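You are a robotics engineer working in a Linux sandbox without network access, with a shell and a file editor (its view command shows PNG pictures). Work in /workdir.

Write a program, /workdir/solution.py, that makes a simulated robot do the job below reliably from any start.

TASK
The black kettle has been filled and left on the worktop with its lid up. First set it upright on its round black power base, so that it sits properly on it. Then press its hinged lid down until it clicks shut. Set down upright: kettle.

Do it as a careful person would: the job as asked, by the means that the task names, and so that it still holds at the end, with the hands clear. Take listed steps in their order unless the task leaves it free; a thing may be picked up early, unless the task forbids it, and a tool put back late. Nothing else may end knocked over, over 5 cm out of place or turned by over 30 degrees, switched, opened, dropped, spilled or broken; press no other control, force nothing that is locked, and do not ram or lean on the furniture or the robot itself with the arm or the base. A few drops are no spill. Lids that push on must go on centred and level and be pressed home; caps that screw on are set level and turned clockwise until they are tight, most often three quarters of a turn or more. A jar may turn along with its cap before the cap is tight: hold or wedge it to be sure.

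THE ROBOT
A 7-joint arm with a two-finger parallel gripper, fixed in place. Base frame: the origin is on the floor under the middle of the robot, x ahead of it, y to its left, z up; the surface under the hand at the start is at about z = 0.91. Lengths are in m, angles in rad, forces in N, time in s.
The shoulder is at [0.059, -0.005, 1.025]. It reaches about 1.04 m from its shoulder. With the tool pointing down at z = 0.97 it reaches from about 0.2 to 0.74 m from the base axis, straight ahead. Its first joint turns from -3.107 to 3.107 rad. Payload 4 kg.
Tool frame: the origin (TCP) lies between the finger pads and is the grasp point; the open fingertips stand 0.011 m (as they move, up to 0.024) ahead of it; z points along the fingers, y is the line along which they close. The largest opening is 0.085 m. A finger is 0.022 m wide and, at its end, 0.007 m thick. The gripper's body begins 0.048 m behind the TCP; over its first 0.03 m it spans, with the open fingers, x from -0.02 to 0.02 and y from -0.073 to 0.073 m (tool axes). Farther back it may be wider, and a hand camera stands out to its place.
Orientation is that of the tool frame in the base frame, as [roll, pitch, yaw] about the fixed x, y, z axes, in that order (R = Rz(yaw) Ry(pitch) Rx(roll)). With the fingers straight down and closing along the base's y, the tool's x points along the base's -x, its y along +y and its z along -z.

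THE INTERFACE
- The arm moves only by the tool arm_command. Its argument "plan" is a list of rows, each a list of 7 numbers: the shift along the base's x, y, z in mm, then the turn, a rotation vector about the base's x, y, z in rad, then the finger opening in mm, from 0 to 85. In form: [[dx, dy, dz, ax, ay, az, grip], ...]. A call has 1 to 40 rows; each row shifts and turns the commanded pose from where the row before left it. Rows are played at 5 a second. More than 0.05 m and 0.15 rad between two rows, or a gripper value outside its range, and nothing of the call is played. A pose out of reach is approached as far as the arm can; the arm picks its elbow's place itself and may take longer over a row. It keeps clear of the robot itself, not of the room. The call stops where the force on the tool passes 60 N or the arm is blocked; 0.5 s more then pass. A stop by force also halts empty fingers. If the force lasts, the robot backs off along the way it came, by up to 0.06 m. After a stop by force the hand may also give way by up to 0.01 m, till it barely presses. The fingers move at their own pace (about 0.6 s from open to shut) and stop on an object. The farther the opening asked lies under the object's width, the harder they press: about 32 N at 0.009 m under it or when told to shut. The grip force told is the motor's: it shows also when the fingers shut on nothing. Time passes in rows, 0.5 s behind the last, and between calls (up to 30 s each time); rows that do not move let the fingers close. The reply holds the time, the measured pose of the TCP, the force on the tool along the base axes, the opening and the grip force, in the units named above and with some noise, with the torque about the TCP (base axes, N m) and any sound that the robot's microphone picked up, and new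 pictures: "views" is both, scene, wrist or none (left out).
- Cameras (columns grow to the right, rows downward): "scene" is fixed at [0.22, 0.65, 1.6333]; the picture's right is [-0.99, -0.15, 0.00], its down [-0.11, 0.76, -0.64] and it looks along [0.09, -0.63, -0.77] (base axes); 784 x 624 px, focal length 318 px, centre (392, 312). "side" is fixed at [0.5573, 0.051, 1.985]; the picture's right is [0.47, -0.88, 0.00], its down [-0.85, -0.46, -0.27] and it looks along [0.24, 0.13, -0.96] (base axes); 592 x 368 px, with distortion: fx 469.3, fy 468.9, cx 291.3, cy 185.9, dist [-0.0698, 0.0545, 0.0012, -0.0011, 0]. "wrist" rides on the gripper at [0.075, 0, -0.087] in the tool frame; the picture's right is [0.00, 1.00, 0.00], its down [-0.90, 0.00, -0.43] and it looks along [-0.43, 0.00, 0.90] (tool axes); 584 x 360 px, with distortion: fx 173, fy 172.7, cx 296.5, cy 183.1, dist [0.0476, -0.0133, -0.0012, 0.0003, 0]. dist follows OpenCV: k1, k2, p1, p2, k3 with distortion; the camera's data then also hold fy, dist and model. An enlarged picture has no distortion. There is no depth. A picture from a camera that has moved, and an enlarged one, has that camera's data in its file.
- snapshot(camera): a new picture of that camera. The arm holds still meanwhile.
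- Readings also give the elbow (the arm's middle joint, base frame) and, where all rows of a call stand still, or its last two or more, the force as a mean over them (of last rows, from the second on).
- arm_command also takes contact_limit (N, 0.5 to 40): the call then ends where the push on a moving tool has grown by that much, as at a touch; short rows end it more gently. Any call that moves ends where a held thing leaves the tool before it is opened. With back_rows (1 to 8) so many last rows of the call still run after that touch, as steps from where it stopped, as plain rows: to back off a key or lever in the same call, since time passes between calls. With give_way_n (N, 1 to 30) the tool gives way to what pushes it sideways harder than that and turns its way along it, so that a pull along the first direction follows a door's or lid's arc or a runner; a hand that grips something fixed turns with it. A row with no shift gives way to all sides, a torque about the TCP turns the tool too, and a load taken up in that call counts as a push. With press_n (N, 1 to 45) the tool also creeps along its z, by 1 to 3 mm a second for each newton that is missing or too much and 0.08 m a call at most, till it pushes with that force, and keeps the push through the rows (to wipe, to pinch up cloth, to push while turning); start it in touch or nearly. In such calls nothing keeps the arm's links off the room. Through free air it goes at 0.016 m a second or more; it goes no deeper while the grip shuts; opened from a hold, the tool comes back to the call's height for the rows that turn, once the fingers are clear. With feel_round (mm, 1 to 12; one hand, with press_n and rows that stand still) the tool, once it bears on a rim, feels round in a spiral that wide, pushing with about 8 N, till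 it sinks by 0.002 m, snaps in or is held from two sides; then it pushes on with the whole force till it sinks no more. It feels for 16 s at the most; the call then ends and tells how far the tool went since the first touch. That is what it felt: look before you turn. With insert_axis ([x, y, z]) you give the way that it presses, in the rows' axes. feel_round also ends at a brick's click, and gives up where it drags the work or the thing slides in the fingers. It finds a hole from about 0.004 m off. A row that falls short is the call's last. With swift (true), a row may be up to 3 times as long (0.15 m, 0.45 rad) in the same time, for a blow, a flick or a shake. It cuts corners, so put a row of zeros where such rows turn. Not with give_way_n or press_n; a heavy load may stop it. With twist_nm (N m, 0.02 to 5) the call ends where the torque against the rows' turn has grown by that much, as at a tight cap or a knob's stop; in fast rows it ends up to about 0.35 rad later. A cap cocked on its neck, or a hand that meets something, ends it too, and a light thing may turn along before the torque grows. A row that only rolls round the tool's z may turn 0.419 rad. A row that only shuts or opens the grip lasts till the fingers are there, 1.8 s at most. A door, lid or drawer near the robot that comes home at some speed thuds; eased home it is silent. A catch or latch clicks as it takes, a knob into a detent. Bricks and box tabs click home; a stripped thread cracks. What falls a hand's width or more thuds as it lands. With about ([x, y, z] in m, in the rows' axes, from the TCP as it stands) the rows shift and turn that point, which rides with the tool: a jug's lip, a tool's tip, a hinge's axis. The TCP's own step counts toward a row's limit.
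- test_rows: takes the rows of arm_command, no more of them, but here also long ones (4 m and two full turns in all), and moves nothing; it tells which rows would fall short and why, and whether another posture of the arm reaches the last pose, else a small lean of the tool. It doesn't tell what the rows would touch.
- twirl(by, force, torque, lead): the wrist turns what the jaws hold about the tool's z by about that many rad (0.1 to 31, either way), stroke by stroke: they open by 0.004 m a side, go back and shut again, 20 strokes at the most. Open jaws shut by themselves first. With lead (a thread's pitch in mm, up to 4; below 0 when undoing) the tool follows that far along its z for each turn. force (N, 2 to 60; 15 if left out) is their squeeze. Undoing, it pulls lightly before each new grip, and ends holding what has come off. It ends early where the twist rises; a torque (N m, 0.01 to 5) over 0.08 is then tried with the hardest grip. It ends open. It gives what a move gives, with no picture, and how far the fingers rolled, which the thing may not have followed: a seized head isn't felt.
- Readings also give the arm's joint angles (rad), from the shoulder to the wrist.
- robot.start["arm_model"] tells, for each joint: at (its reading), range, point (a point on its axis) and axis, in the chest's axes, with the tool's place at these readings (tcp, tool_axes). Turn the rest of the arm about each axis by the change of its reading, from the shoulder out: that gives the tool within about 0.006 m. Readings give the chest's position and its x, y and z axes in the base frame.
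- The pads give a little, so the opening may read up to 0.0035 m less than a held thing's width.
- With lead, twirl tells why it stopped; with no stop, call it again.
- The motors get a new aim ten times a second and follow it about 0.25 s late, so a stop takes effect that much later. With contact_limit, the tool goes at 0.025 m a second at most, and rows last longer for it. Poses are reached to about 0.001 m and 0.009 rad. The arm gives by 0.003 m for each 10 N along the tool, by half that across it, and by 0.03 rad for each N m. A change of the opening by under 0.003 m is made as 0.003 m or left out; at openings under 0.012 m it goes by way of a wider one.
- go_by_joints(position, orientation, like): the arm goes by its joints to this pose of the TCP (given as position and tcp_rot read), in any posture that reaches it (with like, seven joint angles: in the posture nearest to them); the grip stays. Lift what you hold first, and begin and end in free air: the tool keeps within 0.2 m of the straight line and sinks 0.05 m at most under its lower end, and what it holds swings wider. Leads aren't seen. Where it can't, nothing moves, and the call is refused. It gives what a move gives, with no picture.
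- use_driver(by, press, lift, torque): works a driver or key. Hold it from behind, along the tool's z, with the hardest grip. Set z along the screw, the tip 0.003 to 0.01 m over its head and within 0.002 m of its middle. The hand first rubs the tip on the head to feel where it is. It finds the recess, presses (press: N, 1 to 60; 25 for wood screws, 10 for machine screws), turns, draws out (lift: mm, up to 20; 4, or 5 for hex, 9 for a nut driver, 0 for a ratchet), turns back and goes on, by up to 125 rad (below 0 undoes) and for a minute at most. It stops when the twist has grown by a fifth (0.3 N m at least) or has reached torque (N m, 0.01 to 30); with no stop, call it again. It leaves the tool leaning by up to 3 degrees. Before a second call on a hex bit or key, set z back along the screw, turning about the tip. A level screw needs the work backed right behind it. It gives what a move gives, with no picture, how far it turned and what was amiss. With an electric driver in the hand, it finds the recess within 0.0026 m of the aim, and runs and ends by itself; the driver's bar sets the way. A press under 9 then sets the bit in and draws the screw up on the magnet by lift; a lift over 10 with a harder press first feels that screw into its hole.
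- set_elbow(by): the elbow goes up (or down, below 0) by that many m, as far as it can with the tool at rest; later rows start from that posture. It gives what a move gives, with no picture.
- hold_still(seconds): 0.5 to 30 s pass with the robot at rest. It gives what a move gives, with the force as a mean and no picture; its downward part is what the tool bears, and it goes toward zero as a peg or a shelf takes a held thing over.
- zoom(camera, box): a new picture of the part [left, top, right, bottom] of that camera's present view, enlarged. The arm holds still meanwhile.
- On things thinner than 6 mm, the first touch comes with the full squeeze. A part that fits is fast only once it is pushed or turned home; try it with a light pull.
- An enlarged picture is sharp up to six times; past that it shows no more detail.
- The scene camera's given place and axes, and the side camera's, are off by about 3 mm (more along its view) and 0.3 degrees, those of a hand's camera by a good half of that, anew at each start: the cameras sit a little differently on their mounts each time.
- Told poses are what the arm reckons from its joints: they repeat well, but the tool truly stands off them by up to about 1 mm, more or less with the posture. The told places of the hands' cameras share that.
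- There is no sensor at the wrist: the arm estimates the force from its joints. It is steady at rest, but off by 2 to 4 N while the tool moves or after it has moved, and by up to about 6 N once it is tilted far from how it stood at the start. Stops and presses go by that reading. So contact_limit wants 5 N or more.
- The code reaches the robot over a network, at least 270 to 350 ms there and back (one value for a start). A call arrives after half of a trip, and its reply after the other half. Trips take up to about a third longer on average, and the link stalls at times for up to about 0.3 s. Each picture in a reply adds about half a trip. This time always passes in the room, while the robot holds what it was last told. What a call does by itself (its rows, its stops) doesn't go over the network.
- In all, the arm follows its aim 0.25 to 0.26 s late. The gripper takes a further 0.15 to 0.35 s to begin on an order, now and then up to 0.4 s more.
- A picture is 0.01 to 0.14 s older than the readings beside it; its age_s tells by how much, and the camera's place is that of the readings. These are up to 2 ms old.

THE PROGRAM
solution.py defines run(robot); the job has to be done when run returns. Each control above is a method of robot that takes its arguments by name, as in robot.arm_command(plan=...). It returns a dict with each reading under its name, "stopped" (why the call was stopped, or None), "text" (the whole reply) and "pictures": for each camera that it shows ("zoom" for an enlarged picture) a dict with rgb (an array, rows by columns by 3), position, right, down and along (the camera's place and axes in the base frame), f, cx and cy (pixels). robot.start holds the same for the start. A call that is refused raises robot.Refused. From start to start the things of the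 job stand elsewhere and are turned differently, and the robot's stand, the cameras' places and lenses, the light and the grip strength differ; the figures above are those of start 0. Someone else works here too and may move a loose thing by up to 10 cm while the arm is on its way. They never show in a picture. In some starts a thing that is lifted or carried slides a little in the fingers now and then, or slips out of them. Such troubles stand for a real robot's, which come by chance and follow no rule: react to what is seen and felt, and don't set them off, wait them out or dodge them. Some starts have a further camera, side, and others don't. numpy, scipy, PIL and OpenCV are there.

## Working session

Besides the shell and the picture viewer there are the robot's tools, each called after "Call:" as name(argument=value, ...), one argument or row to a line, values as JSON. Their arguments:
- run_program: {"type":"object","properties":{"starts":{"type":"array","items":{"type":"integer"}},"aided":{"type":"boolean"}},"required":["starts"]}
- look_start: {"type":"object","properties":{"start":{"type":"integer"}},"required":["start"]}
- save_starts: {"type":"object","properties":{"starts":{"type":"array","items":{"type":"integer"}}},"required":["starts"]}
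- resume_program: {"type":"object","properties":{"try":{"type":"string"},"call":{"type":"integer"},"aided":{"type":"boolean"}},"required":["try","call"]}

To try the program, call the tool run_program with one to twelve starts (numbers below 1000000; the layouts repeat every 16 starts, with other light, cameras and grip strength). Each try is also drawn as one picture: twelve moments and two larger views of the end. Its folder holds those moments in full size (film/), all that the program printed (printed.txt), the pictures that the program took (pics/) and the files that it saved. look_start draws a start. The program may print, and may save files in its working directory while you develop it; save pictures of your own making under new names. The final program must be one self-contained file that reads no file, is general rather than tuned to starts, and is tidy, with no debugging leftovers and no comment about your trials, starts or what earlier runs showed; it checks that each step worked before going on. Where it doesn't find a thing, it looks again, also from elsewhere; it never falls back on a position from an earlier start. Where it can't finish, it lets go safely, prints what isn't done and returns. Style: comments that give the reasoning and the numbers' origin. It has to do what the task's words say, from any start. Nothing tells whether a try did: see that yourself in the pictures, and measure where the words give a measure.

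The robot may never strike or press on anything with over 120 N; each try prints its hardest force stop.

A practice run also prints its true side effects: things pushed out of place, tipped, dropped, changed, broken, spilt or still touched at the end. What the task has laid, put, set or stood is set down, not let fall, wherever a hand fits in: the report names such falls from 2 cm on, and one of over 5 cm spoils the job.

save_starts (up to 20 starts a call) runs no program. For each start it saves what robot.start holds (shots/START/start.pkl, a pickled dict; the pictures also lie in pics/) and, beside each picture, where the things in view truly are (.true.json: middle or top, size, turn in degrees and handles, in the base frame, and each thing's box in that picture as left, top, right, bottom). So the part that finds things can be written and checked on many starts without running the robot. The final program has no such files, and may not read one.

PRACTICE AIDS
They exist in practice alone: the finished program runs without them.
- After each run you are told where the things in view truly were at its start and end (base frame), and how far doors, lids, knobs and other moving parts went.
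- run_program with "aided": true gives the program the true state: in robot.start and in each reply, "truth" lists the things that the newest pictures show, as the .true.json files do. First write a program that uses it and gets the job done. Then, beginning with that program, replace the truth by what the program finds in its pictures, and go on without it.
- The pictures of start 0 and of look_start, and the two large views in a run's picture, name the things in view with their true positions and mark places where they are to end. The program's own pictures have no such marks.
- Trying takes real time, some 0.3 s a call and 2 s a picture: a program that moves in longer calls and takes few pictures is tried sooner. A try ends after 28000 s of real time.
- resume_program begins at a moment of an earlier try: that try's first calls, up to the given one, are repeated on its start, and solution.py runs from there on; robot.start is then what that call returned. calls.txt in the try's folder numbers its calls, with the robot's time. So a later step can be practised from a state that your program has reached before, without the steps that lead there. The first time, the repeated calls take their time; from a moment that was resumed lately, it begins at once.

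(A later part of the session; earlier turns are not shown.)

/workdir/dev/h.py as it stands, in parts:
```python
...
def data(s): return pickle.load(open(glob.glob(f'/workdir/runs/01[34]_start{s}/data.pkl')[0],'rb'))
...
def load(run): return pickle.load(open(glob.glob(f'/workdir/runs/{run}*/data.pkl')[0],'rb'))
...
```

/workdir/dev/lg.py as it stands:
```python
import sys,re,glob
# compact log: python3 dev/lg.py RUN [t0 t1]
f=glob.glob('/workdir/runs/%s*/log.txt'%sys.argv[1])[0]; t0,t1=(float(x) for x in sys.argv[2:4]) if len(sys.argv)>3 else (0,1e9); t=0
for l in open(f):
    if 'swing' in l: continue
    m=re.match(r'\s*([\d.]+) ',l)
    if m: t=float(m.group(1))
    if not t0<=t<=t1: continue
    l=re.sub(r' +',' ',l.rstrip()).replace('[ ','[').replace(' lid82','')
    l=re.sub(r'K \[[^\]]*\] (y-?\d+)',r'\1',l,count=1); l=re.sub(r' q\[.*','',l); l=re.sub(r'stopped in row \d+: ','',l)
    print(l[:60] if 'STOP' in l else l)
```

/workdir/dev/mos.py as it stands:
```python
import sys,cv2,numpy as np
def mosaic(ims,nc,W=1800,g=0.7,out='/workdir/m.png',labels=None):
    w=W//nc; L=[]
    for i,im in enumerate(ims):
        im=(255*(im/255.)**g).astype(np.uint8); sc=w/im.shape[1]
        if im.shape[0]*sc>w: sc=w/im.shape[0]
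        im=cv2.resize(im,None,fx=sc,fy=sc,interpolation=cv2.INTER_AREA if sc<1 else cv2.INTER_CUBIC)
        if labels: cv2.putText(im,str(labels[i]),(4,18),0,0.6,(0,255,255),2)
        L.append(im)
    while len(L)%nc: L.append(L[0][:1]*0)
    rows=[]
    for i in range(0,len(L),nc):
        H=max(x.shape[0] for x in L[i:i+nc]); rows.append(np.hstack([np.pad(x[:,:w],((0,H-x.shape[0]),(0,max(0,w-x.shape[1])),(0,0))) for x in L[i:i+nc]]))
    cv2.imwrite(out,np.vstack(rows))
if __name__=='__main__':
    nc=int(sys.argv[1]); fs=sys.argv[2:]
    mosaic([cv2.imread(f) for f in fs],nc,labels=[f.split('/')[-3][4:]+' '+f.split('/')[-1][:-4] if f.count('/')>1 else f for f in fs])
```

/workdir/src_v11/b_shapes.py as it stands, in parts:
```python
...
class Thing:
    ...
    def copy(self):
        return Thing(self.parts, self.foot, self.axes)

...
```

```bash
cd /workdir; python3 dev/lg.py 073_start333 300 1400 | grep -E 'STOP|lost|route| down |REFUSED' | sed -E 's/ey[-0-9.]+ //; s/ s0\.[0-9]+ B s0\.[0-9]+//; s/; the comm.*//' | cut -c1-135 | head -30; echo; python3 dev/lg.py 073_start333 355 412 | grep -vE 'elbow|find' | sed -E 's/ey[-0-9.]+ //' | cut -c1-165; echo; python3 dev/lg.py 073_start317 105 150 | grep -vE 'elbow|find' | sed -E 's/ey[-0-9.]+ //' | cut -c1-165
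```

```text
 STOP the held thing left the tool
388.8 lost y108 ln[-2.1 -0.3] k-b[2 8 29] | eK[-42 -24 6] eB[5 0] T k-b[49 31 23] ln[0.5 -1. ] by54 | F[-1 -3 1] g39.9/2
388.8 down y108 ln[-2.1 -0.3] k-b[2 8 29] | eK[-42 -24 6] eB[5 0] T k-b[49 31 23] ln[0.5 -1. ] by54 | F[-1 -3 1] g39.9/2
418.6 route [-101.0, 190.0, 136.0] [-13.0, 68.0, 136.0] [21.0, 31.0, 136.0] 1.0 0.0
 STOP the arm was blocked
 STOP the force on the tool changed by as much as was asked;
489.7 down y137 ln[0.3 0.2] k-b[-102 190 0] | eK[1 0 -1] eB[5 0] T k-b[-99 189 2] ln[1.2 -0.1] by54 | F[-1 2 -4] g42.9/20
512.1 route [-101.0, 189.0, 136.0] [-13.0, 68.0, 136.0] [21.0, 31.0, 136.0] 1.0 0.0
 STOP the held thing left the tool
612.2 lost y108 ln[-1.7 1.1] k-b[6 9 37] | eK[-36 -21 13] eB[5 -1] T k-b[46 29 24] ln[0.6 -2.1] by55 | F[-2 0 1] g38.9/11
612.2 down y108 ln[-1.7 1.1] k-b[6 9 37] | eK[-36 -21 13] eB[5 -1] T k-b[46 29 24] ln[0.6 -2.1] by55 | F[-2 0 1] g38.9/11
641.1 route [-101.0, 190.0, 136.0] [-13.0, 68.0, 136.0] [21.0, 31.0, 136.0] 1.0 0.0
 STOP the arm was blocked
 STOP the force on the tool changed by as much as was asked;
712.5 down y140 ln[0.3 -0.4] k-b[-100 194 -1] | eK[2 3 -3] eB[5 -1] T k-b[-97 190 2] ln[1.3 0. ] by55 | F[-1 1 -7] g42.9/20
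734.3 route [-101.0, 189.0, 136.0] [-13.0, 68.0, 136.0] [21.0, 31.0, 136.0] 1.0 0.0
 STOP the held thing left the tool
855.9 lost y101 ln[-0.8 -0. ] k-b[2 -1 32] | eK[-59 -35 10] eB[5 -1] T k-b[65 33 23] ln[-0.1 -0.1] by54 | F[-2 -1 0] g39.6/2
855.9 down y101 ln[-0.8 -0. ] k-b[2 -1 32] | eK[-59 -35 10] eB[5 -1] T k-b[65 33 23] ln[-0.1 -0.1] by54 | F[-2 -1 0] g39.6/2
883.1 route [-101.0, 190.0, 136.0] [-13.0, 68.0, 136.0] [21.0, 31.0, 136.0] 1.0 0.0
 REFUSED go_by_joints it found no way there; nothing moved [0.7, 0.69, 1.33] [0.44, 1.07, -1.16, 0.67, 1.48, 0.02, -0.66]
 STOP the arm was blocked
 STOP the force on the tool changed by as much as was asked;
949.5 down y136 ln[2.7 0.1] k-b[-100 185 3] | eK[5 5 -1] eB[12 -21] T k-b[-94 158 4] ln[3.5 0. ] by70 | F[-1 2 -3] g41.3/22
971.3 route [-105.0, 188.0, 137.0] [-14.0, 68.0, 137.0] [20.0, 31.0, 137.0] 1.0 0.0
 STOP the force on the tool changed by as much as was asked;
1106.8 down y109 ln[1.8 0.1] k-b[6 0 19] | eK[-7 -1 -2] eB[7 0] T k-b[19 1 21] ln[3.5 2.4] by70 | F[-1 0 -5] g42.9/17
1134.3 route [-105.0, 187.0, 137.0] [-14.0, 68.0, 137.0] [20.0, 31.0, 137.0] 1.0 0.0
 STOP the force on the tool changed by as much as was asked;
1186.4 down y115 ln[3. 1.2] k-b[8 1 22] | eK[-8 -2 0] eB[6 0] T k-b[22 3 23] ln[4.4 2.8] by70 | F[1 0 -5] g42.9/20

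355.9 hold y134 ln[0.1 0.2] s0.55 B s0.44 k-b[-4 54 27] | eK[1 0 0] eB[5 0] T k-b[1 54 27] ln[0.3 1.2] by53 n53 | F[-1 2 -9] g42.9/21
362.2 hold y136 ln[-0.1 0.4] s0.55 B s0.40 k-b[11 44 27] | eK[1 -1 0] eB[5 0] T k-b[15 46 27] ln[-0.1 1.3] by53 n41 | F[0 1 -10] g42.9/21
367.7 hold y137 ln[-0. 0.2] s0.59 B s0.42 k-b[23 34 28] | eK[1 -1 1] eB[5 0] T k-b[27 34 27] ln[0.1 1. ] by53 n36 | F[-1 1 -10] g42.9/21
373.4 hold y132 ln[0.9 0.8] s0.54 B s0.36 k-b[23 30 30] | eK[-5 -7 2] eB[5 -1] T k-b[34 36 28] ln[0.8 3. ] by53 n46 | F[-1 2 -10] g43.2/21
379.4 hold y122 ln[-0.4 1. ] s0.31 B s0.38 k-b[13 22 26] | eK[-22 -15 -1] eB[6 0] T k-b[41 37 27] ln[1.1 4.3] by53 n57 | F[-1 2 -10] g42.2/18
383.1 hold y127 ln[1.5 1.5] s0.52 B s0.41 k-b[33 27 28] | eK[-5 -4 2] eB[6 0] T k-b[44 32 26] ln[1.6 3.2] by53 n70 | F[-3 3 -10] g41.9/18
 STOP the held thing left the tool; the commanded pose is no
388.8 lost y108 ln[-2.1 -0.3] s0.52 B s0.41 k-b[2 8 29] | eK[-42 -24 6] eB[5 0] T k-b[49 31 23] ln[0.5 -1. ] by54 | F[-1 -3 1] g39.9/2
388.8 down y108 ln[-2.1 -0.3] s0.52 B s0.41 k-b[2 8 29] | eK[-42 -24 6] eB[5 0] T k-b[49 31 23] ln[0.5 -1. ] by54 | F[-1 -3 1] g39.9/2

108.1 hold y134 ln[0.3 -0.3] s0.47 B s0.45 k-b[-5 53 29] | eK[0 0 0] eB[2 4] T k-b[-3 56 29] ln[0.1 -0. ] by52 n53 | F[2 2 -13] g44.5/20
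111.6 hold y134 ln[-0.3 0.3] s0.50 B s0.41 k-b[8 43 27] | eK[-1 0 0] eB[2 4] T k-b[10 46 27] ln[-0.1 0.3] by52 n46 | F[0 3 -14] g44.5/21
114.9 hold y135 ln[0.2 -0.4] s0.49 B s0.37 k-b[20 28 27] | eK[-2 -3 1] eB[2 4] T k-b[24 35 26] ln[0.1 0. ] by52 n38 | F[0 3 -13] g44.5/21
118.5 hold y133 ln[0.2 1. ] s0.51 B s0.35 k-b[25 32 27] | eK[-1 -1 0] eB[2 4] T k-b[28 36 27] ln[0.1 2.1] by52 n44 | F[0 3 -14] g44.5/21
122.7 hold y123 ln[0.2 1.7] s0.50 B s0.36 k-b[15 18 27] | eK[-4 -2 0] eB[5 6] T k-b[24 26 26] ln[0.2 2.8] by52 n56 | F[0 2 -13] g44.5/21
126.5 hold y120 ln[0. 2.6] s0.47 B s0.37 k-b[19 18 26] | eK[-1 1 -1] eB[5 5] T k-b[25 22 27] ln[0.4 2.8] by52 n66 | F[2 3 -11] g44.5/21
133.7 hold y113 ln[0.1 2.6] s0.50 B s0.44 k-b[13 8 23] | eK[-2 2 -1] eB[7 7] T k-b[21 14 23] ln[0.6 2.2] by52 n66 | F[1 4 -13] g44.5/20
138.1 hold y109 ln[-0.1 -0.7] s0.46 B s0.36 k-b[10 1 24] | eK[-4 3 -1] eB[8 6] T k-b[21 5 24] ln[2. -0.1] by52 n65 | F[1 3 -9] g43.2/19
141.3 hold y112 ln[0. -1.8] s0.46 B s0.39 k-b[5 3 25] | eK[-7 1 0] eB[6 5] T k-b[17 7 24] ln[1.9 0. ] by53 n65 | F[1 4 -12] g42.8/18
144.2 hold y115 ln[-1.8 -4.8] s0.34 B s0.41 k-b[-2 4 22] | eK[6 -3 -3] eB[6 5] T k-b[-2 13 26] ln[-3.8 -6.9] by55 n65 | F[-1 4 -9] g43.6/20
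 STOP the force on the tool changed by as much as was asked;
148.1 down y115 ln[0.4 -3.4] s0.34 B s0.41 k-b[1 0 19] | eK[5 -1 -4] eB[6 6] T k-b[2 8 23] ln[-0.8 -6.2] by55 | F[0 3 -8] g42.4/16
```

```bash
cd /workdir; cat > dev/y4.py <<'EOF'
import sys,pickle,glob; sys.path.insert(0,'/workdir/dev')
from mos import *
ims=[];lab=[]
for a in sys.argv[1:]:
    r,t0,t1=a.split(':'); D=pickle.load(open(glob.glob(f'/workdir/runs/{r}*/data.pkl')[0],'rb'))
    for d in D:
        if d['cam']=='scene' and float(t0)<=d['time']<=float(t1):
            im=d['pic']['rgb'][...,::-1]; H,W=im.shape[:2]; ims.append(im[int(.12*H):int(.85*H),int(.25*W):int(.9*W)].copy()); lab.append('%s %.0f'%(r[9:],d['time']))
mosaic(ims,4,W=1800,g=0.55,labels=lab)
EOF
python3 dev/y4.py 073_start333:117:129 073_start317:118:134
```

```text
(no output)
```

View /workdir/m.png

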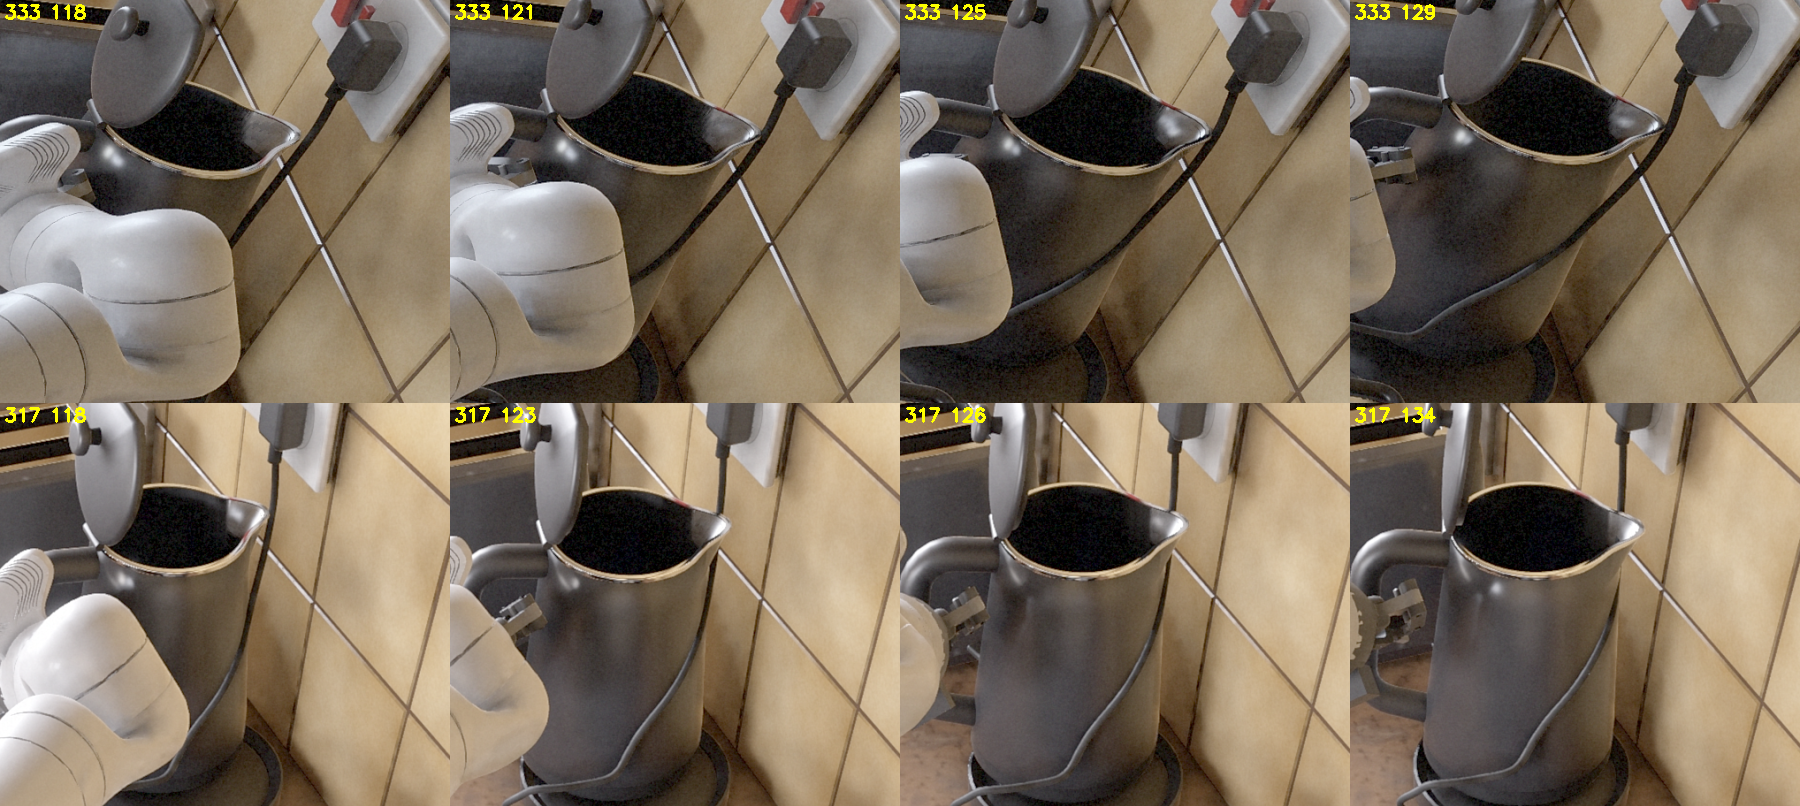

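```bash
cd /workdir; ls; wc -l src/*.py; diff -u src_v11/f_job.py src/f_job.py; diff -q src_v11 src
```

```text
dev
final_v1.py
final_v2.py
final_v3.py
final_v4.py
m.png
m1.png
m_scene.png
m_side.png
pics
runs
shots
solution.py
src
src_left
src_old
src_v10
src_v11
src_v2
src_v3
src_v4
src_v5
src_v6
src_v7
src_v8
src_v9
start0
tab.py
   80 src/a_geom.py
   83 src/b_shapes.py
  175 src/c_view.py
  132 src/d_find.py
  197 src/e_arm.py
  547 src/f_job.py
 1214 total
--- src_v11/f_job.py	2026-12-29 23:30:41.839514661 +0000
+++ src/f_job.py	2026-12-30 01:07:30.473529386 +0000
@@ -305,13 +305,14 @@
     # Setting the kettle on its base
 
     def plan_route(self):
-        """The stops on the way: a gate clear of the base, a point 6 cm short of its middle, and its middle.
+        """The stops on the way: a gate clear of the base, a point just short of its middle, and its middle.
 
-        A cord across the seat runs from front to back, so the foot then comes in low from one side and pushes it
-        off. It hooks towards the back first, to clear the cord's far part. On the last stretch it turns by 25
-        degrees, which rolls slack towards the cord's fixed end; a taut cord would drag the light base round."""
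+        A cord across the seat runs from the front up to the wall, so the foot then comes in low from one side and
+        pushes it off. A taut cord would drag the light base round, and two things keep it slack. The kettle hooks
+        towards the back first, so that it meets the cord high up, where the way round it is shorter. And it turns
+        by 35 degrees on the last stretch, which rolls the cord towards the end that is fixed in the base."""
         base, arm, outward = self.base, self.arm, bearing(self.base.foot)
-        height, twist = (self.sweep_height, deg(25)) if self.sweeping else (CARRY, 0.0)
+        height, short, twist = (self.sweep_height, 0.07, deg(35)) if self.sweeping else (CARRY, 0.06, 0.0)
         plans = []
         for yaw in outward + deg(np.arange(80, 151, 5)):  # the handle on the left, so the hand points outward
             goal = upright(base.foot, yaw, height)
@@ -319,19 +320,18 @@
                 continue
             for entry, bend in product(deg(np.arange(90, 221, 10)), deg([0, -25, 25, -50, 50])):
                 side = np.sign(wrap(entry + bend))
-                if twist and max(side * angle % (2 * np.pi) for angle in (entry, entry + bend)) > deg(152):
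-                    continue  # from the front, the foot would meet the cord end on
-                via = upright(base.foot + 0.06 * level(outward + entry + bend), yaw + side * twist, height)
+                if twist and (abs(wrap(entry)) > deg(152) or abs(wrap(entry + bend)) > deg(117)):
+                    continue  # from farther in front, the foot would meet the cord low down or end on
+                via = upright(base.foot + short * level(outward + entry + bend), yaw + side * twist, height)
                 gate = upright(via.foot + 0.15 * level(outward + entry), via.yaw, CARRY)
                 if not arm.reaches(via.pose(LIFT), gate.pose(LIFT)):
                     continue
-                # Other things being equal: a straight way in, with the handle in the middle of its range.
-                cost = 1e-3 * (yaw + side * twist / 2 - outward - deg(115)) ** 2 + 1e-4 * bend ** 2
+                # Other things being equal: a straight way in, with the handle ending in the middle of its range.
+                cost = 1e-3 * (yaw - outward - deg(115)) ** 2 + 1e-4 * bend ** 2
                 stops = [gate, via, goal]
                 cost += self.crowding(stops)
                 if twist:
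-                    hook = outward + side * deg(57 if apart(base.foot, 0) < FAR else 90)  # not outward if far
-                    stops.insert(2, upright(base.foot + 0.024 * level(hook), via.yaw, height))
+                    stops.insert(2, upright(base.foot + 0.038 * level(outward + side * deg(70)), via.yaw, height))
                 plans.append((cost, stops))
         if not plans:
             raise Unfinished('the base stands out of reach')
Files src_v11/f_job.py and src/f_job.py differ
```

```bash
cd /workdir; cat src/f_job.py
```

```text
# ----------------------------------------------------------------------------------------------------------------------
# The job. Grips are tool poses in the kettle's frame, and openings are in mm.
# ----------------------------------------------------------------------------------------------------------------------

# The filled kettle weighs 14.5 N and so twists its handle with 1.8 N m, too much for the pads' friction. The hand
# therefore comes from the side that has no switch and rolls until the bar lies slantwise between the pads, bearing
# on an upper edge of one and a lower edge of the other. Wedged so, the bar holds the jaws about 44 mm apart.
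GRIP_POINT = np.array([0.1255, 0, 0.10])  # the middle of the handle's straight part
BAR_LEAN = deg(1.4)  # by so much that part leans towards the body
LIFT = (GRIP_POINT + 0.003 * aim(deg(-90), deg(30))[:, 2], aim(deg(-90), deg(30), deg(-35)))
LIFT_ENTRY = (LIFT[0], aim(deg(-90), deg(30), deg(-15)))  # rolled less, the bar passes freely between the fingers
ENTRY_GAP, LOOSE_GAP, LIFT_GAP = 47, 49, 39  # no wider than needed, as the inner finger passes close to the body

# The shut fingertips (24 mm ahead of the TCP) have their lower edge (11 mm down) on the knob of the lid, which rests
# 3 mm ajar. The hand points only slightly down, as there is no room for it upright under the cupboards.
PRESS_AXES = aim(deg(-90), deg(25))
PRESS = (np.array([-0.013, -0.006, 0.228]) + PRESS_AXES @ (0.011, 0, -0.024), PRESS_AXES)

CARRY = RIM + 0.015  # the foot's height on the way: it clears the rim even after a slide, and cannot fall far
SWEEP = RIM + 0.004  # lower than a 6 mm cord on the rim, so that the foot pushes that cord off the seat
FAR = 0.86  # with the base farther out than this, the kettle takes about all the torque that the shoulder has
ELBOW_OUT = deg(55)  # swung aside so far, the elbow shares that load among three joints and stays clear of the pans


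class Unfinished(Exception):
    """The job cannot go on; the text says why."""


def behind_lid(angle, off):
    """The shut fingertips this far behind the lid when it is open by this angle: 8 cm up it, and beside its knob."""
    axes = aim(deg(-90), deg(20))
    return HINGE + turn([0, angle, 0]) @ (-0.08, 0.025, off) - 0.024 * axes[:, 2], axes


def upright(place, yaw, height):
    """A planned place of the kettle, with its foot this high above the worktop."""
    return Thing([], np.r_[place[:2], TOP + height], turn(yaw * UP))


def leg(start, end, step=0.02):
    """Upright places from one to another, at the latter's height. The handle never swings round the far side."""
    def from_outward(kettle):
        return (kettle.yaw - bearing(kettle.foot)) % (2 * np.pi)

    spin = from_outward(end) - from_outward(start) + bearing(end.foot) - bearing(start.foot)
    count = int(max(apart(start.foot, end.foot), 0.15 * abs(spin)) / step) + 1  # the hand is 0.15 off the axis
    return [upright(start.foot + s * (end.foot - start.foot), start.yaw + s * spin, end.foot[2] - TOP)
            for s in np.arange(1, count + 1) / count]


class Job:
    """What is known of the scene, and the steps of the job."""

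    def __init__(self, robot):
        self.arm = Arm(robot)
        self.kettle = self.base = self.worktop = self.cord = self.kettle_views = None
        self.lid = LID_UP  # the lid's angle, as last seen
        self.hold = None  # while the kettle is held: the tool's pose in its frame
        self.misjudged = 0.0  # by how much the pictures put the held kettle too high
        self.base_place = None  # where the base was when the route was planned
        self.base_gone = False  # whether it has left that place since
        self.proof = 25  # so many points of its outline (a quarter) must be in view to call it missing
        self.sweep_height = SWEEP
        self.on_base = False
        self.placings = self.corrections = self.presses = 0

    @property
    def sweeping(self):
        """Whether a cord is to be pushed off the seat. Pushing one that is caught would only drag and tip the base."""
        return self.cord is not None and self.cord.loose

    @property
    def cord_caught(self):
        return self.cord is not None and not self.cord.loose

    def work(self):
        """Looks and does the next open step, until the kettle is seen seated and its lid down after a click."""
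        self.draw_in()
        for _ in range(12):  # a plain job takes three rounds; the rest are for turning the kettle and for mishaps
            self.look()
            self.on_base = self.seated()
            if not self.on_base and self.liftable(self.kettle):
                self.place()
            elif not self.on_base:
                self.swivel()
            elif self.lid or not self.arm.clicked:
                self.shut_lid()
            else:
                return
        raise Unfinished('too many attempts')

    # Free moves

    def draw_in(self):
        """Brings the hand up into the free layer, near the robot, where there is no hood above it."""
        arm = self.arm
        inward = 0.33 * level(bearing(arm.tcp))
        if not arm.move((inward + arm.tcp[2] * UP, arm.axes), (inward + HIGH * UP, arm.axes)):
            self.rise()

    def overhead(self, tcp, axes):
        """The pose in the free layer that is most like this one: drawn in, turned outward or flatter as need be."""
        askew = wrap(bearing(axes[:, 2]) - bearing(tcp))
        across = unit(np.cross(axes[:, 2], UP))
        options = [(abs(radius - apart(tcp, 0)) + 0.15 * abs(share * askew) + 0.05 * flatter, radius, share, flatter)
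                   for radius in np.arange(0.38, 0.621, 0.02) for share in (0, 0.15, 0.3, 0.5)
                   for flatter in deg([0, 10, 20, 30, 40])]
        for _, radius, share, flatter in sorted(options):
            pose = radius * level(bearing(tcp)) + HIGH * UP, turn(-share * askew * UP) @ turn(flatter * across) @ axes
            if not self.arm.intrusion(*pose) and self.arm.reaches(pose):
                return pose
        raise Unfinished('the arm cannot get above the kettle')

    def rise(self):
        arm = self.arm
        if arm.tcp[2] < HIGH - 0.02 and not arm.move(self.overhead(arm.tcp, arm.axes)):
            raise Unfinished('the way up is blocked')

    def withdraw(self):
        """Leaves the handle backwards and a little upwards, which keeps the hand off the pans."""
        self.arm.move(backed((self.arm.tcp + 0.035 * UP, self.arm.axes)), speed=0.06)
        self.rise()

    def overlook(self, target, aside=0.0):
        """Points the wrist camera at the target from about 0.3 m short of it, swung aside about the robot's axis."""
        self.rise()
        poses = []
        for farther in (0, 0.06):  # the arm may find no way to a pose close to itself
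            distance = np.clip(apart(target, 0) - 0.3, 0.42, 0.62) + farther
            tcp = distance * level(bearing(target) + aside) + HIGH * UP
            sight = target - tcp - 0.1 * UP  # the camera is 0.1 above and 0.05 behind the TCP
            # It looks 25 degrees below the fingers; taking off only 15 leaves the target just above them.
            pitch = np.clip(np.arctan2(-sight[2], apart(sight, 0) + 0.05) - deg(15), deg(25), deg(50))
            poses.append((tcp, aim(bearing(sight), pitch)))
        if not (any(self.arm.swing(*pose) for pose in poses) or self.arm.move(poses[0])):
            raise Unfinished('the arm cannot get to where it would look from')

    # Looking

    def look(self):
        """Finds kettle and base where they were last seen, or else anywhere in reach."""
        if not (self.kettle and self.find_kettle() and self.find_base()):
            self.survey()
            if not (self.find_kettle() and self.find_base()):
                raise Unfinished('the kettle or its base cannot be made out')

    def survey(self):
        """Looks round, in one direction after another, until both show roughly."""
        grid = plane(np.array([0.3, 0, TOP]), 0.9)
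        views = []
        for direction in deg([-10, -55, 35, -100, 80]):
            self.overlook(0.75 * level(direction) + TOP * UP)
            views = views[:-1] + self.arm.views()  # all wrist views so far, and the newest of the scene
            known = self.base if self.base and self.base.support > FOUND else None
            self.kettle = search_kettle(views, grid, self.lid, known)
            self.base = search_base(views, grid, self.kettle)
            self.log('survey')
            if min(self.kettle.support, self.base.support) > (FOUND + CHANCE) / 2:  # a closer look follows
                return
        raise Unfinished('the kettle or its base is nowhere in sight')

    def find_kettle(self):
        """Looks closely at the kettle and its lid, from up to three sides."""
        middle = self.kettle.foot + 0.13 * UP
        grid = plane(np.r_[middle[:2], TOP], 0.15)  # someone may have moved it by 0.1
        for aside in (0, 0.35, -0.35):
            self.overlook(middle, aside)
            views = self.arm.views(middle, 0.3)
            up, down = (search_kettle(views, grid, lid, self.base, self.kettle) for lid in (LID_UP, 0.0))
            self.log('find', up.support, up.top_support, down.support)
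            # A raised lid may show faintly against the tiles, so the fit of the whole has a say as well.
            is_up = up.top_support + 2 * (up.support - down.support) > 0.12
            kettle, lid = (up, LID_UP) if is_up else (down, 0.0)
            if kettle.support > FOUND:
                self.kettle, self.lid, self.kettle_views = kettle, lid, views
                self.arm.clicked &= not is_up  # whatever clicked, it wasn't the lid's catch
                self.log('kettle')
                return True
        return False

    def find_base(self):
        """Looks closely at the base and what is round it, from up to three sides."""
        arm = self.arm
        # Under the kettle it shows as a narrow ring; the hand then stands aside, not to hide it from the scene camera.
        for aside in (0.3, 0, -0.3) if apart(self.kettle.foot, self.base.foot) < OVERLAP else (0, -0.3, 0.3):
            self.overlook(self.base.foot, aside)
            kettle, wide = self.kettle, arm.views()
            base, cord = search_base(wide, plane(self.base.foot, 0.15), kettle), self.cord
            if apart(kettle.foot, base.foot) < OVERLAP:
                # Fitted together, the two share the cameras' errors, and the one's offset from the other is exact.
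                views = arm.views((kettle.foot + base.foot) / 2 + 0.12 * UP, 0.24) + self.kettle_views
                pairs = [(kettle.copy(), guess) for guess in (base, self.base.copy())]
                for pair in pairs:
                    fit(pair, [RAISED, LYING], views, reaches=NARROW)
                kettle, base = max(pairs, key=lambda pair: pair[0].support + pair[1].support)
            else:
                views = arm.views(base.foot, 0.14)
                fit([base], [LYING], views, [kettle])
                cord = cord_on_seat(views[0], base, kettle) if views else None
            if base.support > FOUND:
                self.kettle, self.base, self.cord = kettle, base, cord
                self.worktop = Worktop(wide + wide[:1], base, kettle)  # the wrist view is nearer, and votes twice
                self.log('base')
                return True
            self.log('no base', base.support)
        return False

    def seated(self):
        """Whether the kettle sits in the seat. With an edge on the 6 mm rim or on the cord, it leans by 2.2 degrees
        or more; with the lid down, its outline tells the lean less well. If the cord is caught, or it leans even after
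        a second placing, what lies under it cannot be cleared, and the middle of the seat is the best there is."""
        lean = 6 if self.cord_caught or self.placings > 1 else 1.5 if self.lid else 2.8
        return apart(self.kettle.foot, self.base.foot) < IN_SEAT and self.kettle.tilt < deg(lean)

    # Getting to the kettle

    def liftable(self, kettle):
        """Whether the arm can reach the lifting grip on a kettle that stands so, and leave it again."""
        grasp = kettle.pose(LIFT)
        return self.arm.reaches(grasp, backed(grasp))

    def get_ready(self, pose, opening, elbow_out=0.0):
        """Comes down just short of a pose at the kettle, and makes sure from there that the kettle hasn't moved."""
        arm, kettle = self.arm, self.kettle
        ready = backed(kettle.pose(pose))
        self.rise()
        above = self.overhead(*ready)
        if not (arm.swing(*above, elbow_out) or arm.swing(*above) or arm.move(above) and arm.at(*above)):
            raise Unfinished('the arm cannot get above the kettle')
        if not arm.move(ready, grip=opening, contact_limit=15):  # moving and tilting put the reading off by 4 + 6 N
            return False
        seen = kettle.copy()
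        skews = refit(seen, arm.views(kettle.foot + 0.13 * UP, 0.2), self.base)
        if seen.support < FOUND or apart(seen.foot, kettle.foot) > 0.015:  # more than the earlier look can be off
            self.log('moved', seen.support, (seen.foot - kettle.foot) * 1000)
            return False
        kettle.foot, kettle.axes, kettle.support = seen.foot, seen.axes, seen.support
        # From so near, the wrist camera places the kettle to a millimetre or two, and that aligns the scene camera.
        arm.scene_skew, arm.scene_error = arm.scene_skew + skews[-1], 0.002
        self.log('ready')
        return True

    def approach(self, grasp, opening, elbow_out=0.0):
        """Slides the open fingers round the handle. Where they touch something, they come back."""
        arm, kettle = self.arm, self.kettle
        if not self.get_ready(grasp, opening, elbow_out):
            return False
        # 8 N is twice the reading's error in motion, and about what it takes to slide the kettle.
        if arm.move(backed(kettle.pose(grasp), 0.05), rest=0) and arm.move(kettle.pose(grasp), contact_limit=8):
            return True
        arm.move(backed(kettle.pose(grasp)))
        return False

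    # Turning the kettle on the worktop, where its handle points so that the lifting grip is out of reach

    def plan_swivel(self):
        """A plain grip on the bar, and the places through which it can drag the kettle round, as far as needed or
        as one grip reaches."""
        kettle = self.kettle
        pivot = kettle.foot - 0.02 * level(kettle.yaw)  # dragged by its handle, it turns about a point past its axis

        def swung(angle):
            return upright(pivot + 0.02 * level(kettle.yaw + angle), kettle.yaw + angle, kettle.foot[2] - TOP)

        angles = np.arange(0, 2 * np.pi, deg(5)) - (kettle.yaw - bearing(kettle.foot)) % (2 * np.pi)
        margin = ndimage.distance_transform_edt([self.liftable(swung(angle)) for angle in angles])
        if not margin.any():
            raise Unfinished('the kettle stands out of reach')
< truncated lines 271-300 >
...= way[-1].foot, way[-1].axes  # where the next look begins
        self.log('swivelled')
        arm.set_grip(42)
        self.withdraw()

    # Setting the kettle on its base

    def plan_route(self):
        """The stops on the way: a gate clear of the base, a point just short of its middle, and its middle.

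        A cord across the seat runs from the front up to the wall, so the foot then comes in low from one side and
        pushes it off. A taut cord would drag the light base round, and two things keep it slack. The kettle hooks
        towards the back first, so that it meets the cord high up, where the way round it is shorter. And it turns
        by 35 degrees on the last stretch, which rolls the cord towards the end that is fixed in the base."""
        base, arm, outward = self.base, self.arm, bearing(self.base.foot)
        height, short, twist = (self.sweep_height, 0.07, deg(35)) if self.sweeping else (CARRY, 0.06, 0.0)
        plans = []
        for yaw in outward + deg(np.arange(80, 151, 5)):  # the handle on the left, so the hand points outward
            goal = upright(base.foot, yaw, height)
            if not (self.liftable(goal) and arm.reaches(goal.pose(behind_lid(LID_UP, 0.045)), goal.pose(PRESS))):
                continue
            for entry, bend in product(deg(np.arange(90, 221, 10)), deg([0, -25, 25, -50, 50])):
                side = np.sign(wrap(entry + bend))
                if twist and (abs(wrap(entry)) > deg(152) or abs(wrap(entry + bend)) > deg(117)):
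                    continue  # from farther in front, the foot would meet the cord low down or end on
                via = upright(base.foot + short * level(outward + entry + bend), yaw + side * twist, height)
                gate = upright(via.foot + 0.15 * level(outward + entry), via.yaw, CARRY)
                if not arm.reaches(via.pose(LIFT), gate.pose(LIFT)):
                    continue
                # Other things being equal: a straight way in, with the handle ending in the middle of its range.
                cost = 1e-3 * (yaw - outward - deg(115)) ** 2 + 1e-4 * bend ** 2
                stops = [gate, via, goal]
                cost += self.crowding(stops)
                if twist:
                    stops.insert(2, upright(base.foot + 0.038 * level(outward + side * deg(70)), via.yaw, height))
                plans.append((cost, stops))
        if not plans:
            raise Unfinished('the base stands out of reach')
        return min(plans, key=lambda plan: plan[0])[1]

    def crowding(self, stops):
        """The cost of a route for passing within 4 cm of other things, and for not keeping to one side of a cord."""
        way = [place for start, end in zip([self.kettle, *stops], stops) for place in leg(start, end, 0.04)]
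        extent = np.vstack([ring(FOOT, 0, 16), 0.125 * level(deg(-60)),  # the foot and the switch,
                            [(0.137, 0, 0), (0.16, -0.02, 0), (0.18, 0.06, 0), (0.16, 0.12, 0)]])  # handle and hand
        room = self.worktop.clearance(np.array([place.foot + extent @ place.axes.T for place in way]))
        cost = 0.1 * (np.clip(0.04 - room, 0, 0.08) ** 2).sum()
        if self.sweeping:
            aside = np.array([place.foot - self.cord.point for place in way[-6:-2]]) @ self.cord.across
            cost += 2 * min((np.maximum(0.055 - sign * aside, 0) ** 2).mean() for sign in (-1, 1))
        return cost

    @property
    def holding(self):
        """Whether the bar is wedged: otherwise the jaws reach the opening asked, and press on nothing."""
        return self.hold is not None and self.arm.reading['grip_force'] > 6 and self.arm.gap > LIFT_GAP / 1000

    def follow(self):
        """Moves the kettle's known place along with the hand."""
        self.kettle.axes = self.arm.axes @ self.hold[1].T
        self.kettle.foot = self.arm.tcp - self.kettle.axes @ self.hold[0]

    def check_hold(self):
        """Sees how the kettle hangs in the fingers now and where the base is. False if it is unsafe to go on.

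        A push of 3 N at its foot makes it lean by several degrees. The scene camera misses a lean along its line of
        sight; the wrist camera, close to the top of the handle, doesn't."""
        kettle, base, arm = self.kettle, self.base, self.arm
        self.follow()
        if not self.holding:
            self.log('lost')
            return False
        wrist = arm.view('wrist')
        scene = arm.view('scene', (kettle.foot + base.foot) / 2 + 0.12 * UP, 0.2 + apart(kettle.foot, base.foot) / 3)
        # The bar stays between the pads. Two guesses: the kettle hangs as it did, or has slid down and swung.
        pinch = arm.tcp + arm.axes @ LIFT[1].T @ (GRIP_POINT - LIFT[0])
        pivot = np.array([GRIP_POINT[0], 0, self.hold[0][2]])
        swings = [turn(angle * UP) @ kettle.axes for angle in deg([0, *range(-30, 31, 2)])]
        as_before, *swung = (Thing(kettle.parts, pinch - axes @ pivot, axes) for axes in swings)
        slipped = best_match(wrist + scene, swung, box([0], [0], np.arange(-0.03, 0.007, 0.003)), 0.003)
        as_before.pivot = slipped.pivot = pivot
        seen = best_fit([as_before, slipped], HELD, wrist + scene, reaches=NARROW[1:])
        if seen.support > FOUND:
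            kettle.foot, kettle.axes = seen.foot - self.misjudged * UP, seen.axes
            self.hold = (arm.tcp - kettle.foot) @ kettle.axes, kettle.axes.T @ arm.axes
            self.check_base(scene)
        self.log('hold', seen=seen)
        # After 3 cm of sliding the pads near the bend of the handle; swung far, the body nears the hand.
        firm = self.hold[0][2] - LIFT[0][2] < 0.03 and np.linalg.norm(turn_between(LIFT[1], self.hold[1])) < deg(35)
        return seen.support > CHANCE and firm and not self.base_gone

    def check_base(self, views):
        """Follows the base while the kettle nears it, and notes whether it has gone."""
        kettle, base = self.kettle, self.base
        seen = best_fit([base.copy()], NUDGED, views, [kettle])
        should_show, covered = seen.seen > self.proof, apart(kettle.foot, base.foot) < FOOT
        if covered and should_show and seen.support < FOUND:  # a taut cord can jerk it farther than the fit reaches
            guesses = [Thing(base.parts, base.foot + shift, base.axes) for shift in ring(0.018, 0, 6)]
            jerked = best_fit(guesses, NUDGED, views, [kettle])
            if apart(jerked.foot, kettle.foot) > apart(base.foot, kettle.foot) + 0.005:  # but only away from the foot
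                seen = jerked
        if seen.support > FOUND:
            base.foot = seen.foot
        self.log('~base', seen.support, seen.seen)
        missing = should_show and seen.support < CHANCE and not covered  # half under the kettle, it may lie in shade
        self.base_gone = missing or apart(base.foot, self.base_place) > 0.035  # it may be pushed by 5 cm at most

    def carry(self, goal, hop):
        """Carries the kettle to the goal, upright, with a check after each hop of so many 2 cm steps."""
        arm, kettle, height = self.arm, self.kettle, goal.foot[2] - TOP
        way = leg(kettle, goal)
        for part in np.array_split(way, -(-len(way) // hop)):
            # A slide is made good on the move; a large one, or one that would take the foot against the rim, first.
            grazing = (abs(apart(kettle.foot, self.base.foot) - OVERLAP) < 0.03
                       and kettle.foot[2] - FOOT * kettle.tilt < TOP + RIM)
            if grazing or goal.foot[2] - kettle.foot[2] > 0.008 or kettle.tilt > deg(4):
                arm.move(upright(kettle.foot, kettle.yaw, height).pose(self.hold), speed=0.03, rest=3)
                if not self.check_hold():
                    return False
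            places = upright(kettle.foot, kettle.yaw, height), *part
            if self.sweeping and apart(self.base.foot, 0) > FAR:  # so low a foot has no room to sag
                arm.keep_elbow(ELBOW_OUT)
            moved = arm.move(*[place.pose(self.hold) for place in places], speed=0.04, rest=3)  # slowly, for the water
            if not (self.check_hold() and moved):
                return False
        return True

    def with_base(self, stop):
        """A stop of the route, shifted as far as the base has been since the route was planned."""
        return upright(stop.foot + self.base.foot - self.base_place, stop.yaw, stop.foot[2] - TOP)

    def bring_over_seat(self, stops):
        """Carries the kettle by way of the stops to just above the middle of the seat."""
        kettle, base = self.kettle, self.base
        hop, near = (1, 0.006) if self.sweeping else (2, 0.003)  # a cord pushes back, and can drag the base
        if not all(self.carry(self.with_base(stop), hop) for stop in stops):
            return False
        for _ in range(2):
            centred = apart(kettle.foot, base.foot) <= near and kettle.tilt <= deg(1)
            if not (centred or self.carry(upright(base.foot, kettle.yaw, SWEEP), 2)):
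                return False
        return True

    def place(self):
        """Lifts the kettle and sets it on the base or, if anything is amiss, down where it stands safely."""
        arm, kettle, base = self.arm, self.kettle, self.base
        if self.base_gone and apart(base.foot, self.base_place) > 0.02:
            self.sweep_height += 0.004  # the foot may have pushed it there
        elif self.base_gone:
            self.proof += 20  # it was there all the time, and the same shadow would hide it again
        gate, *inward = self.plan_route()
        self.log('route', *[np.r_[(k.foot - base.foot)[:2] * 1000, np.degrees(k.yaw)].astype(int) for k in (gate, *inward[:-1])], self.sweeping, self.cord_caught)
        self.base_place, self.base_gone = base.foot, False
        # A near miss is made good on the spot, twice at most, which keeps a cord pushed aside. If it is over 4 cm off,
        # or leans although it is centred, the kettle is taken off first, to get a view of the seat.
        misplaced = apart(kettle.foot, base.foot) < OVERLAP
        near_miss = 0.005 < apart(kettle.foot, base.foot) < 0.04 and self.corrections < 2
        self.corrections = self.corrections + 1 if near_miss else 0
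        if not self.approach(LIFT_ENTRY, ENTRY_GAP, ELBOW_OUT if apart(base.foot, 0) > FAR else 0.0):
            return
        start = upright(kettle.foot, kettle.yaw, SWEEP if near_miss else CARRY)
        arm.move(kettle.pose(LIFT), grip=LOOSE_GAP, rest=3, speed=0.1)
        arm.set_grip(LIFT_GAP)
        self.hold, self.misjudged, standing = LIFT, 0.0, kettle.foot
        if not misplaced and self.check_hold():  # it still stands on the worktop, so its true height is known
            self.misjudged = np.clip(kettle.foot[2] - standing[2], -0.005, 0.005)  # more is no error of a mount
        arm.shift(start.foot - standing, speed=0.02, rest=3)
        if near_miss:
            arrived = self.check_hold() and self.bring_over_seat([])
        else:
            arrived = self.check_hold() and self.carry(gate, 3) and not misplaced and self.bring_over_seat(inward)
            self.placings += arrived
        if self.holding and not arrived:
            # Half over the base it would tip off the rim. If the base has gone, only the place it came from is sure.
            away = apart(kettle.foot, base.foot)
            stops = [self.with_base(gate)] if away < OVERLAP and (away > 0.05 or self.base_gone) else []
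            for stop in stops + ([start] if self.base_gone and not misplaced else []):
                arm.move(*[place.pose(self.hold) for place in leg(kettle, stop)], speed=0.04)
                self.follow()
        self.put_down()

    def put_down(self):
        """Lowers the kettle until most of its weight is off the hand, frees the bar and leaves."""
        arm = self.arm
        if self.holding:
            arm.shift(-0.06 * UP, speed=0.01, contact_limit=9)
        self.follow()
        self.log('down')
        self.hold = None
        arm.set_grip(min(85, max(LOOSE_GAP, 1000 * arm.gap + 4)))  # changes under 3 mm may be left out
        unrolled = arm.tcp, arm.axes @ LIFT[1].T @ LIFT_ENTRY[1]
        if not arm.move(unrolled, speed=0.1, grip=ENTRY_GAP):  # it stops once if it feels the bar leave the pads
            arm.move(unrolled, speed=0.1)
        self.withdraw()

    # Shutting the lid

    def shut_lid(self):
        """Tips the lid over if it is up, and presses its knob straight down until it clicks."""
        arm, kettle = self.arm, self.kettle
        if self.presses == 3:
            raise Unfinished('the lid does not click shut')
        start = behind_lid(LID_UP, 0.045) if self.lid else (PRESS[0] + 0.05 * UP, PRESS[1])
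        if not self.get_ready(start, 0):
            return
        self.presses += 1
        knob, axes = kettle.pose(PRESS)
        arm.move(kettle.pose(start), speed=0.1)
        if self.lid:  # the fingers follow its arc; below about 70 degrees it sinks by its own weight, onto its catch
            arc = [kettle.pose(behind_lid(angle, 0.022)) for angle in deg([82, 70, 60, 50, 40, 30])]
            arm.move(*arc, speed=0.03, contact_limit=10)
        self.log('pushed')
        arm.move((knob + 0.015 * UP, axes), speed=0.05, rest=3)
        arm.shift(-0.03 * UP, speed=0.01, contact_limit=6)
        for push in (10, 15, 21, 28, 36, 45):  # a catch takes up to 40 N
            if arm.clicked or arm.tcp[2] < knob[2] - 0.03:  # lower than that, the fingers have missed the lid
                break
            arm.move(rest=10, press_n=push, insert_axis=[0, 0, -1])
            self.log('press', push, (arm.tcp[2] - knob[2]) * 1000, arm.reading['force'], arm.clicked)
        for _ in range(6):  # the arm's aim lies up to 5 cm under the knob by now, so go by the measured height
            if arm.tcp[2] < knob[2] + 0.02:
                arm.shift(0.02 * UP, speed=0.05)
        arm.move(backed((arm.tcp, arm.axes), 0.2))

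    def let_go(self):
        """Sets down what is held and takes the hand away, as far as that is possible."""
        with suppress(Unfinished, self.arm.robot.Refused):
            if self.hold is not None:
                self.put_down()
            elif self.arm.tcp[2] < HIGH - 0.02:
                self.withdraw()


def run(robot):
    job = Job(robot)
    try:
        job.work()
    except (Unfinished, robot.Refused) as why:
        job.let_go()
        undone = 'pressing the lid shut' if job.on_base else 'setting the kettle on its base and pressing its lid shut'
        print(f'Not done: {undone} ({why}).')
        return
    if job.kettle.tilt < deg(2.8) and not job.cord_caught:
        print('Done: the kettle sits on its base, and its lid has clicked shut.')
    else:
        cause = '' if job.cord is None else '; the cord could not be cleared off the seat'
        print('Not quite done: the kettle is in the middle of its base and its lid has clicked shut, but it leans by '
              f'{np.degrees(job.kettle.tilt):.0f} degrees{cause}.')
```

```bash
cd /workdir; ls runs | tail -20; cat dev/y4.py; cat dev/lg.py; cat dev/basemove.py; python3 dev/lg.py 073_333 | head -80
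```

```text
068_start324
068_start325
068_start326
068_start327
068_start328
069_start329
069_start330
069_start331
069_start332
069_start333
069_start334
069_start335
069_start336
070_start333
071_start333
072_start333
073_start125
073_start317
073_start318
073_start333
import sys,pickle,glob; sys.path.insert(0,'/workdir/dev')
from mos import *
ims=[];lab=[]
for a in sys.argv[1:]:
    r,t0,t1=a.split(':'); D=pickle.load(open(glob.glob(f'/workdir/runs/{r}*/data.pkl')[0],'rb'))
    for d in D:
        if d['cam']=='scene' and float(t0)<=d['time']<=float(t1):
            im=d['pic']['rgb'][...,::-1]; H,W=im.shape[:2]; ims.append(im[int(.12*H):int(.85*H),int(.25*W):int(.9*W)].copy()); lab.append('%s %.0f'%(r[9:],d['time']))
mosaic(ims,4,W=1800,g=0.55,labels=lab)
import sys,re,glob
# compact log: python3 dev/lg.py RUN [t0 t1]
f=glob.glob('/workdir/runs/%s*/log.txt'%sys.argv[1])[0]; t0,t1=(float(x) for x in sys.argv[2:4]) if len(sys.argv)>3 else (0,1e9); t=0
for l in open(f):
    if 'swing' in l: continue
    m=re.match(r'\s*([\d.]+) ',l)
    if m: t=float(m.group(1))
    if not t0<=t<=t1: continue
    l=re.sub(r' +',' ',l.rstrip()).replace('[ ','[').replace(' lid82','')
    l=re.sub(r'K \[[^\]]*\] (y-?\d+)',r'\1',l,count=1); l=re.sub(r' q\[.*','',l); l=re.sub(r'stopped in row \d+: ','',l)
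    print(l[:60] if 'STOP' in l else l)
import pickle,glob,sys,numpy as np
for pat in sys.argv[1:]:
  for f in sorted(glob.glob(f'/workdir/runs/{pat}*/data.pkl')):
    D=[d for d in pickle.load(open(f,'rb')) if 'kettle base' in d['truth']]
    if not D: continue
    P=lambda b: np.array(b.get('top') or b['centre']); b0=P(D[0]['truth']['kettle base']); y0=D[0]['truth']['kettle base']['yaw']
    out=[]; last=None
    for d in D:
        b=d['truth']['kettle base']; v=(int(1000*np.linalg.norm((P(b)-b0)[:2])),int(b['yaw']-y0))
        if v!=last: out.append('%.0f:%d/%d'%(d['time'],*v)); last=v
    print(f.split('/')[-2],' '.join(out))Traceback (most recent call last):
  File "/workdir/dev/lg.py", line 3, in <module>
    f=glob.glob('/workdir/runs/%s*/log.txt'%sys.argv[1])[0]; t0,t1=(float(x) for x in sys.argv[2:4]) if len(sys.argv)>3 else (0,1e9); t=0
      ~~~~~~~~~~~~~~~~~~~~~~~~~~~~~~~~~~~~~~~~~~~~~~~~~~^^^
IndexError: list index out of range
```

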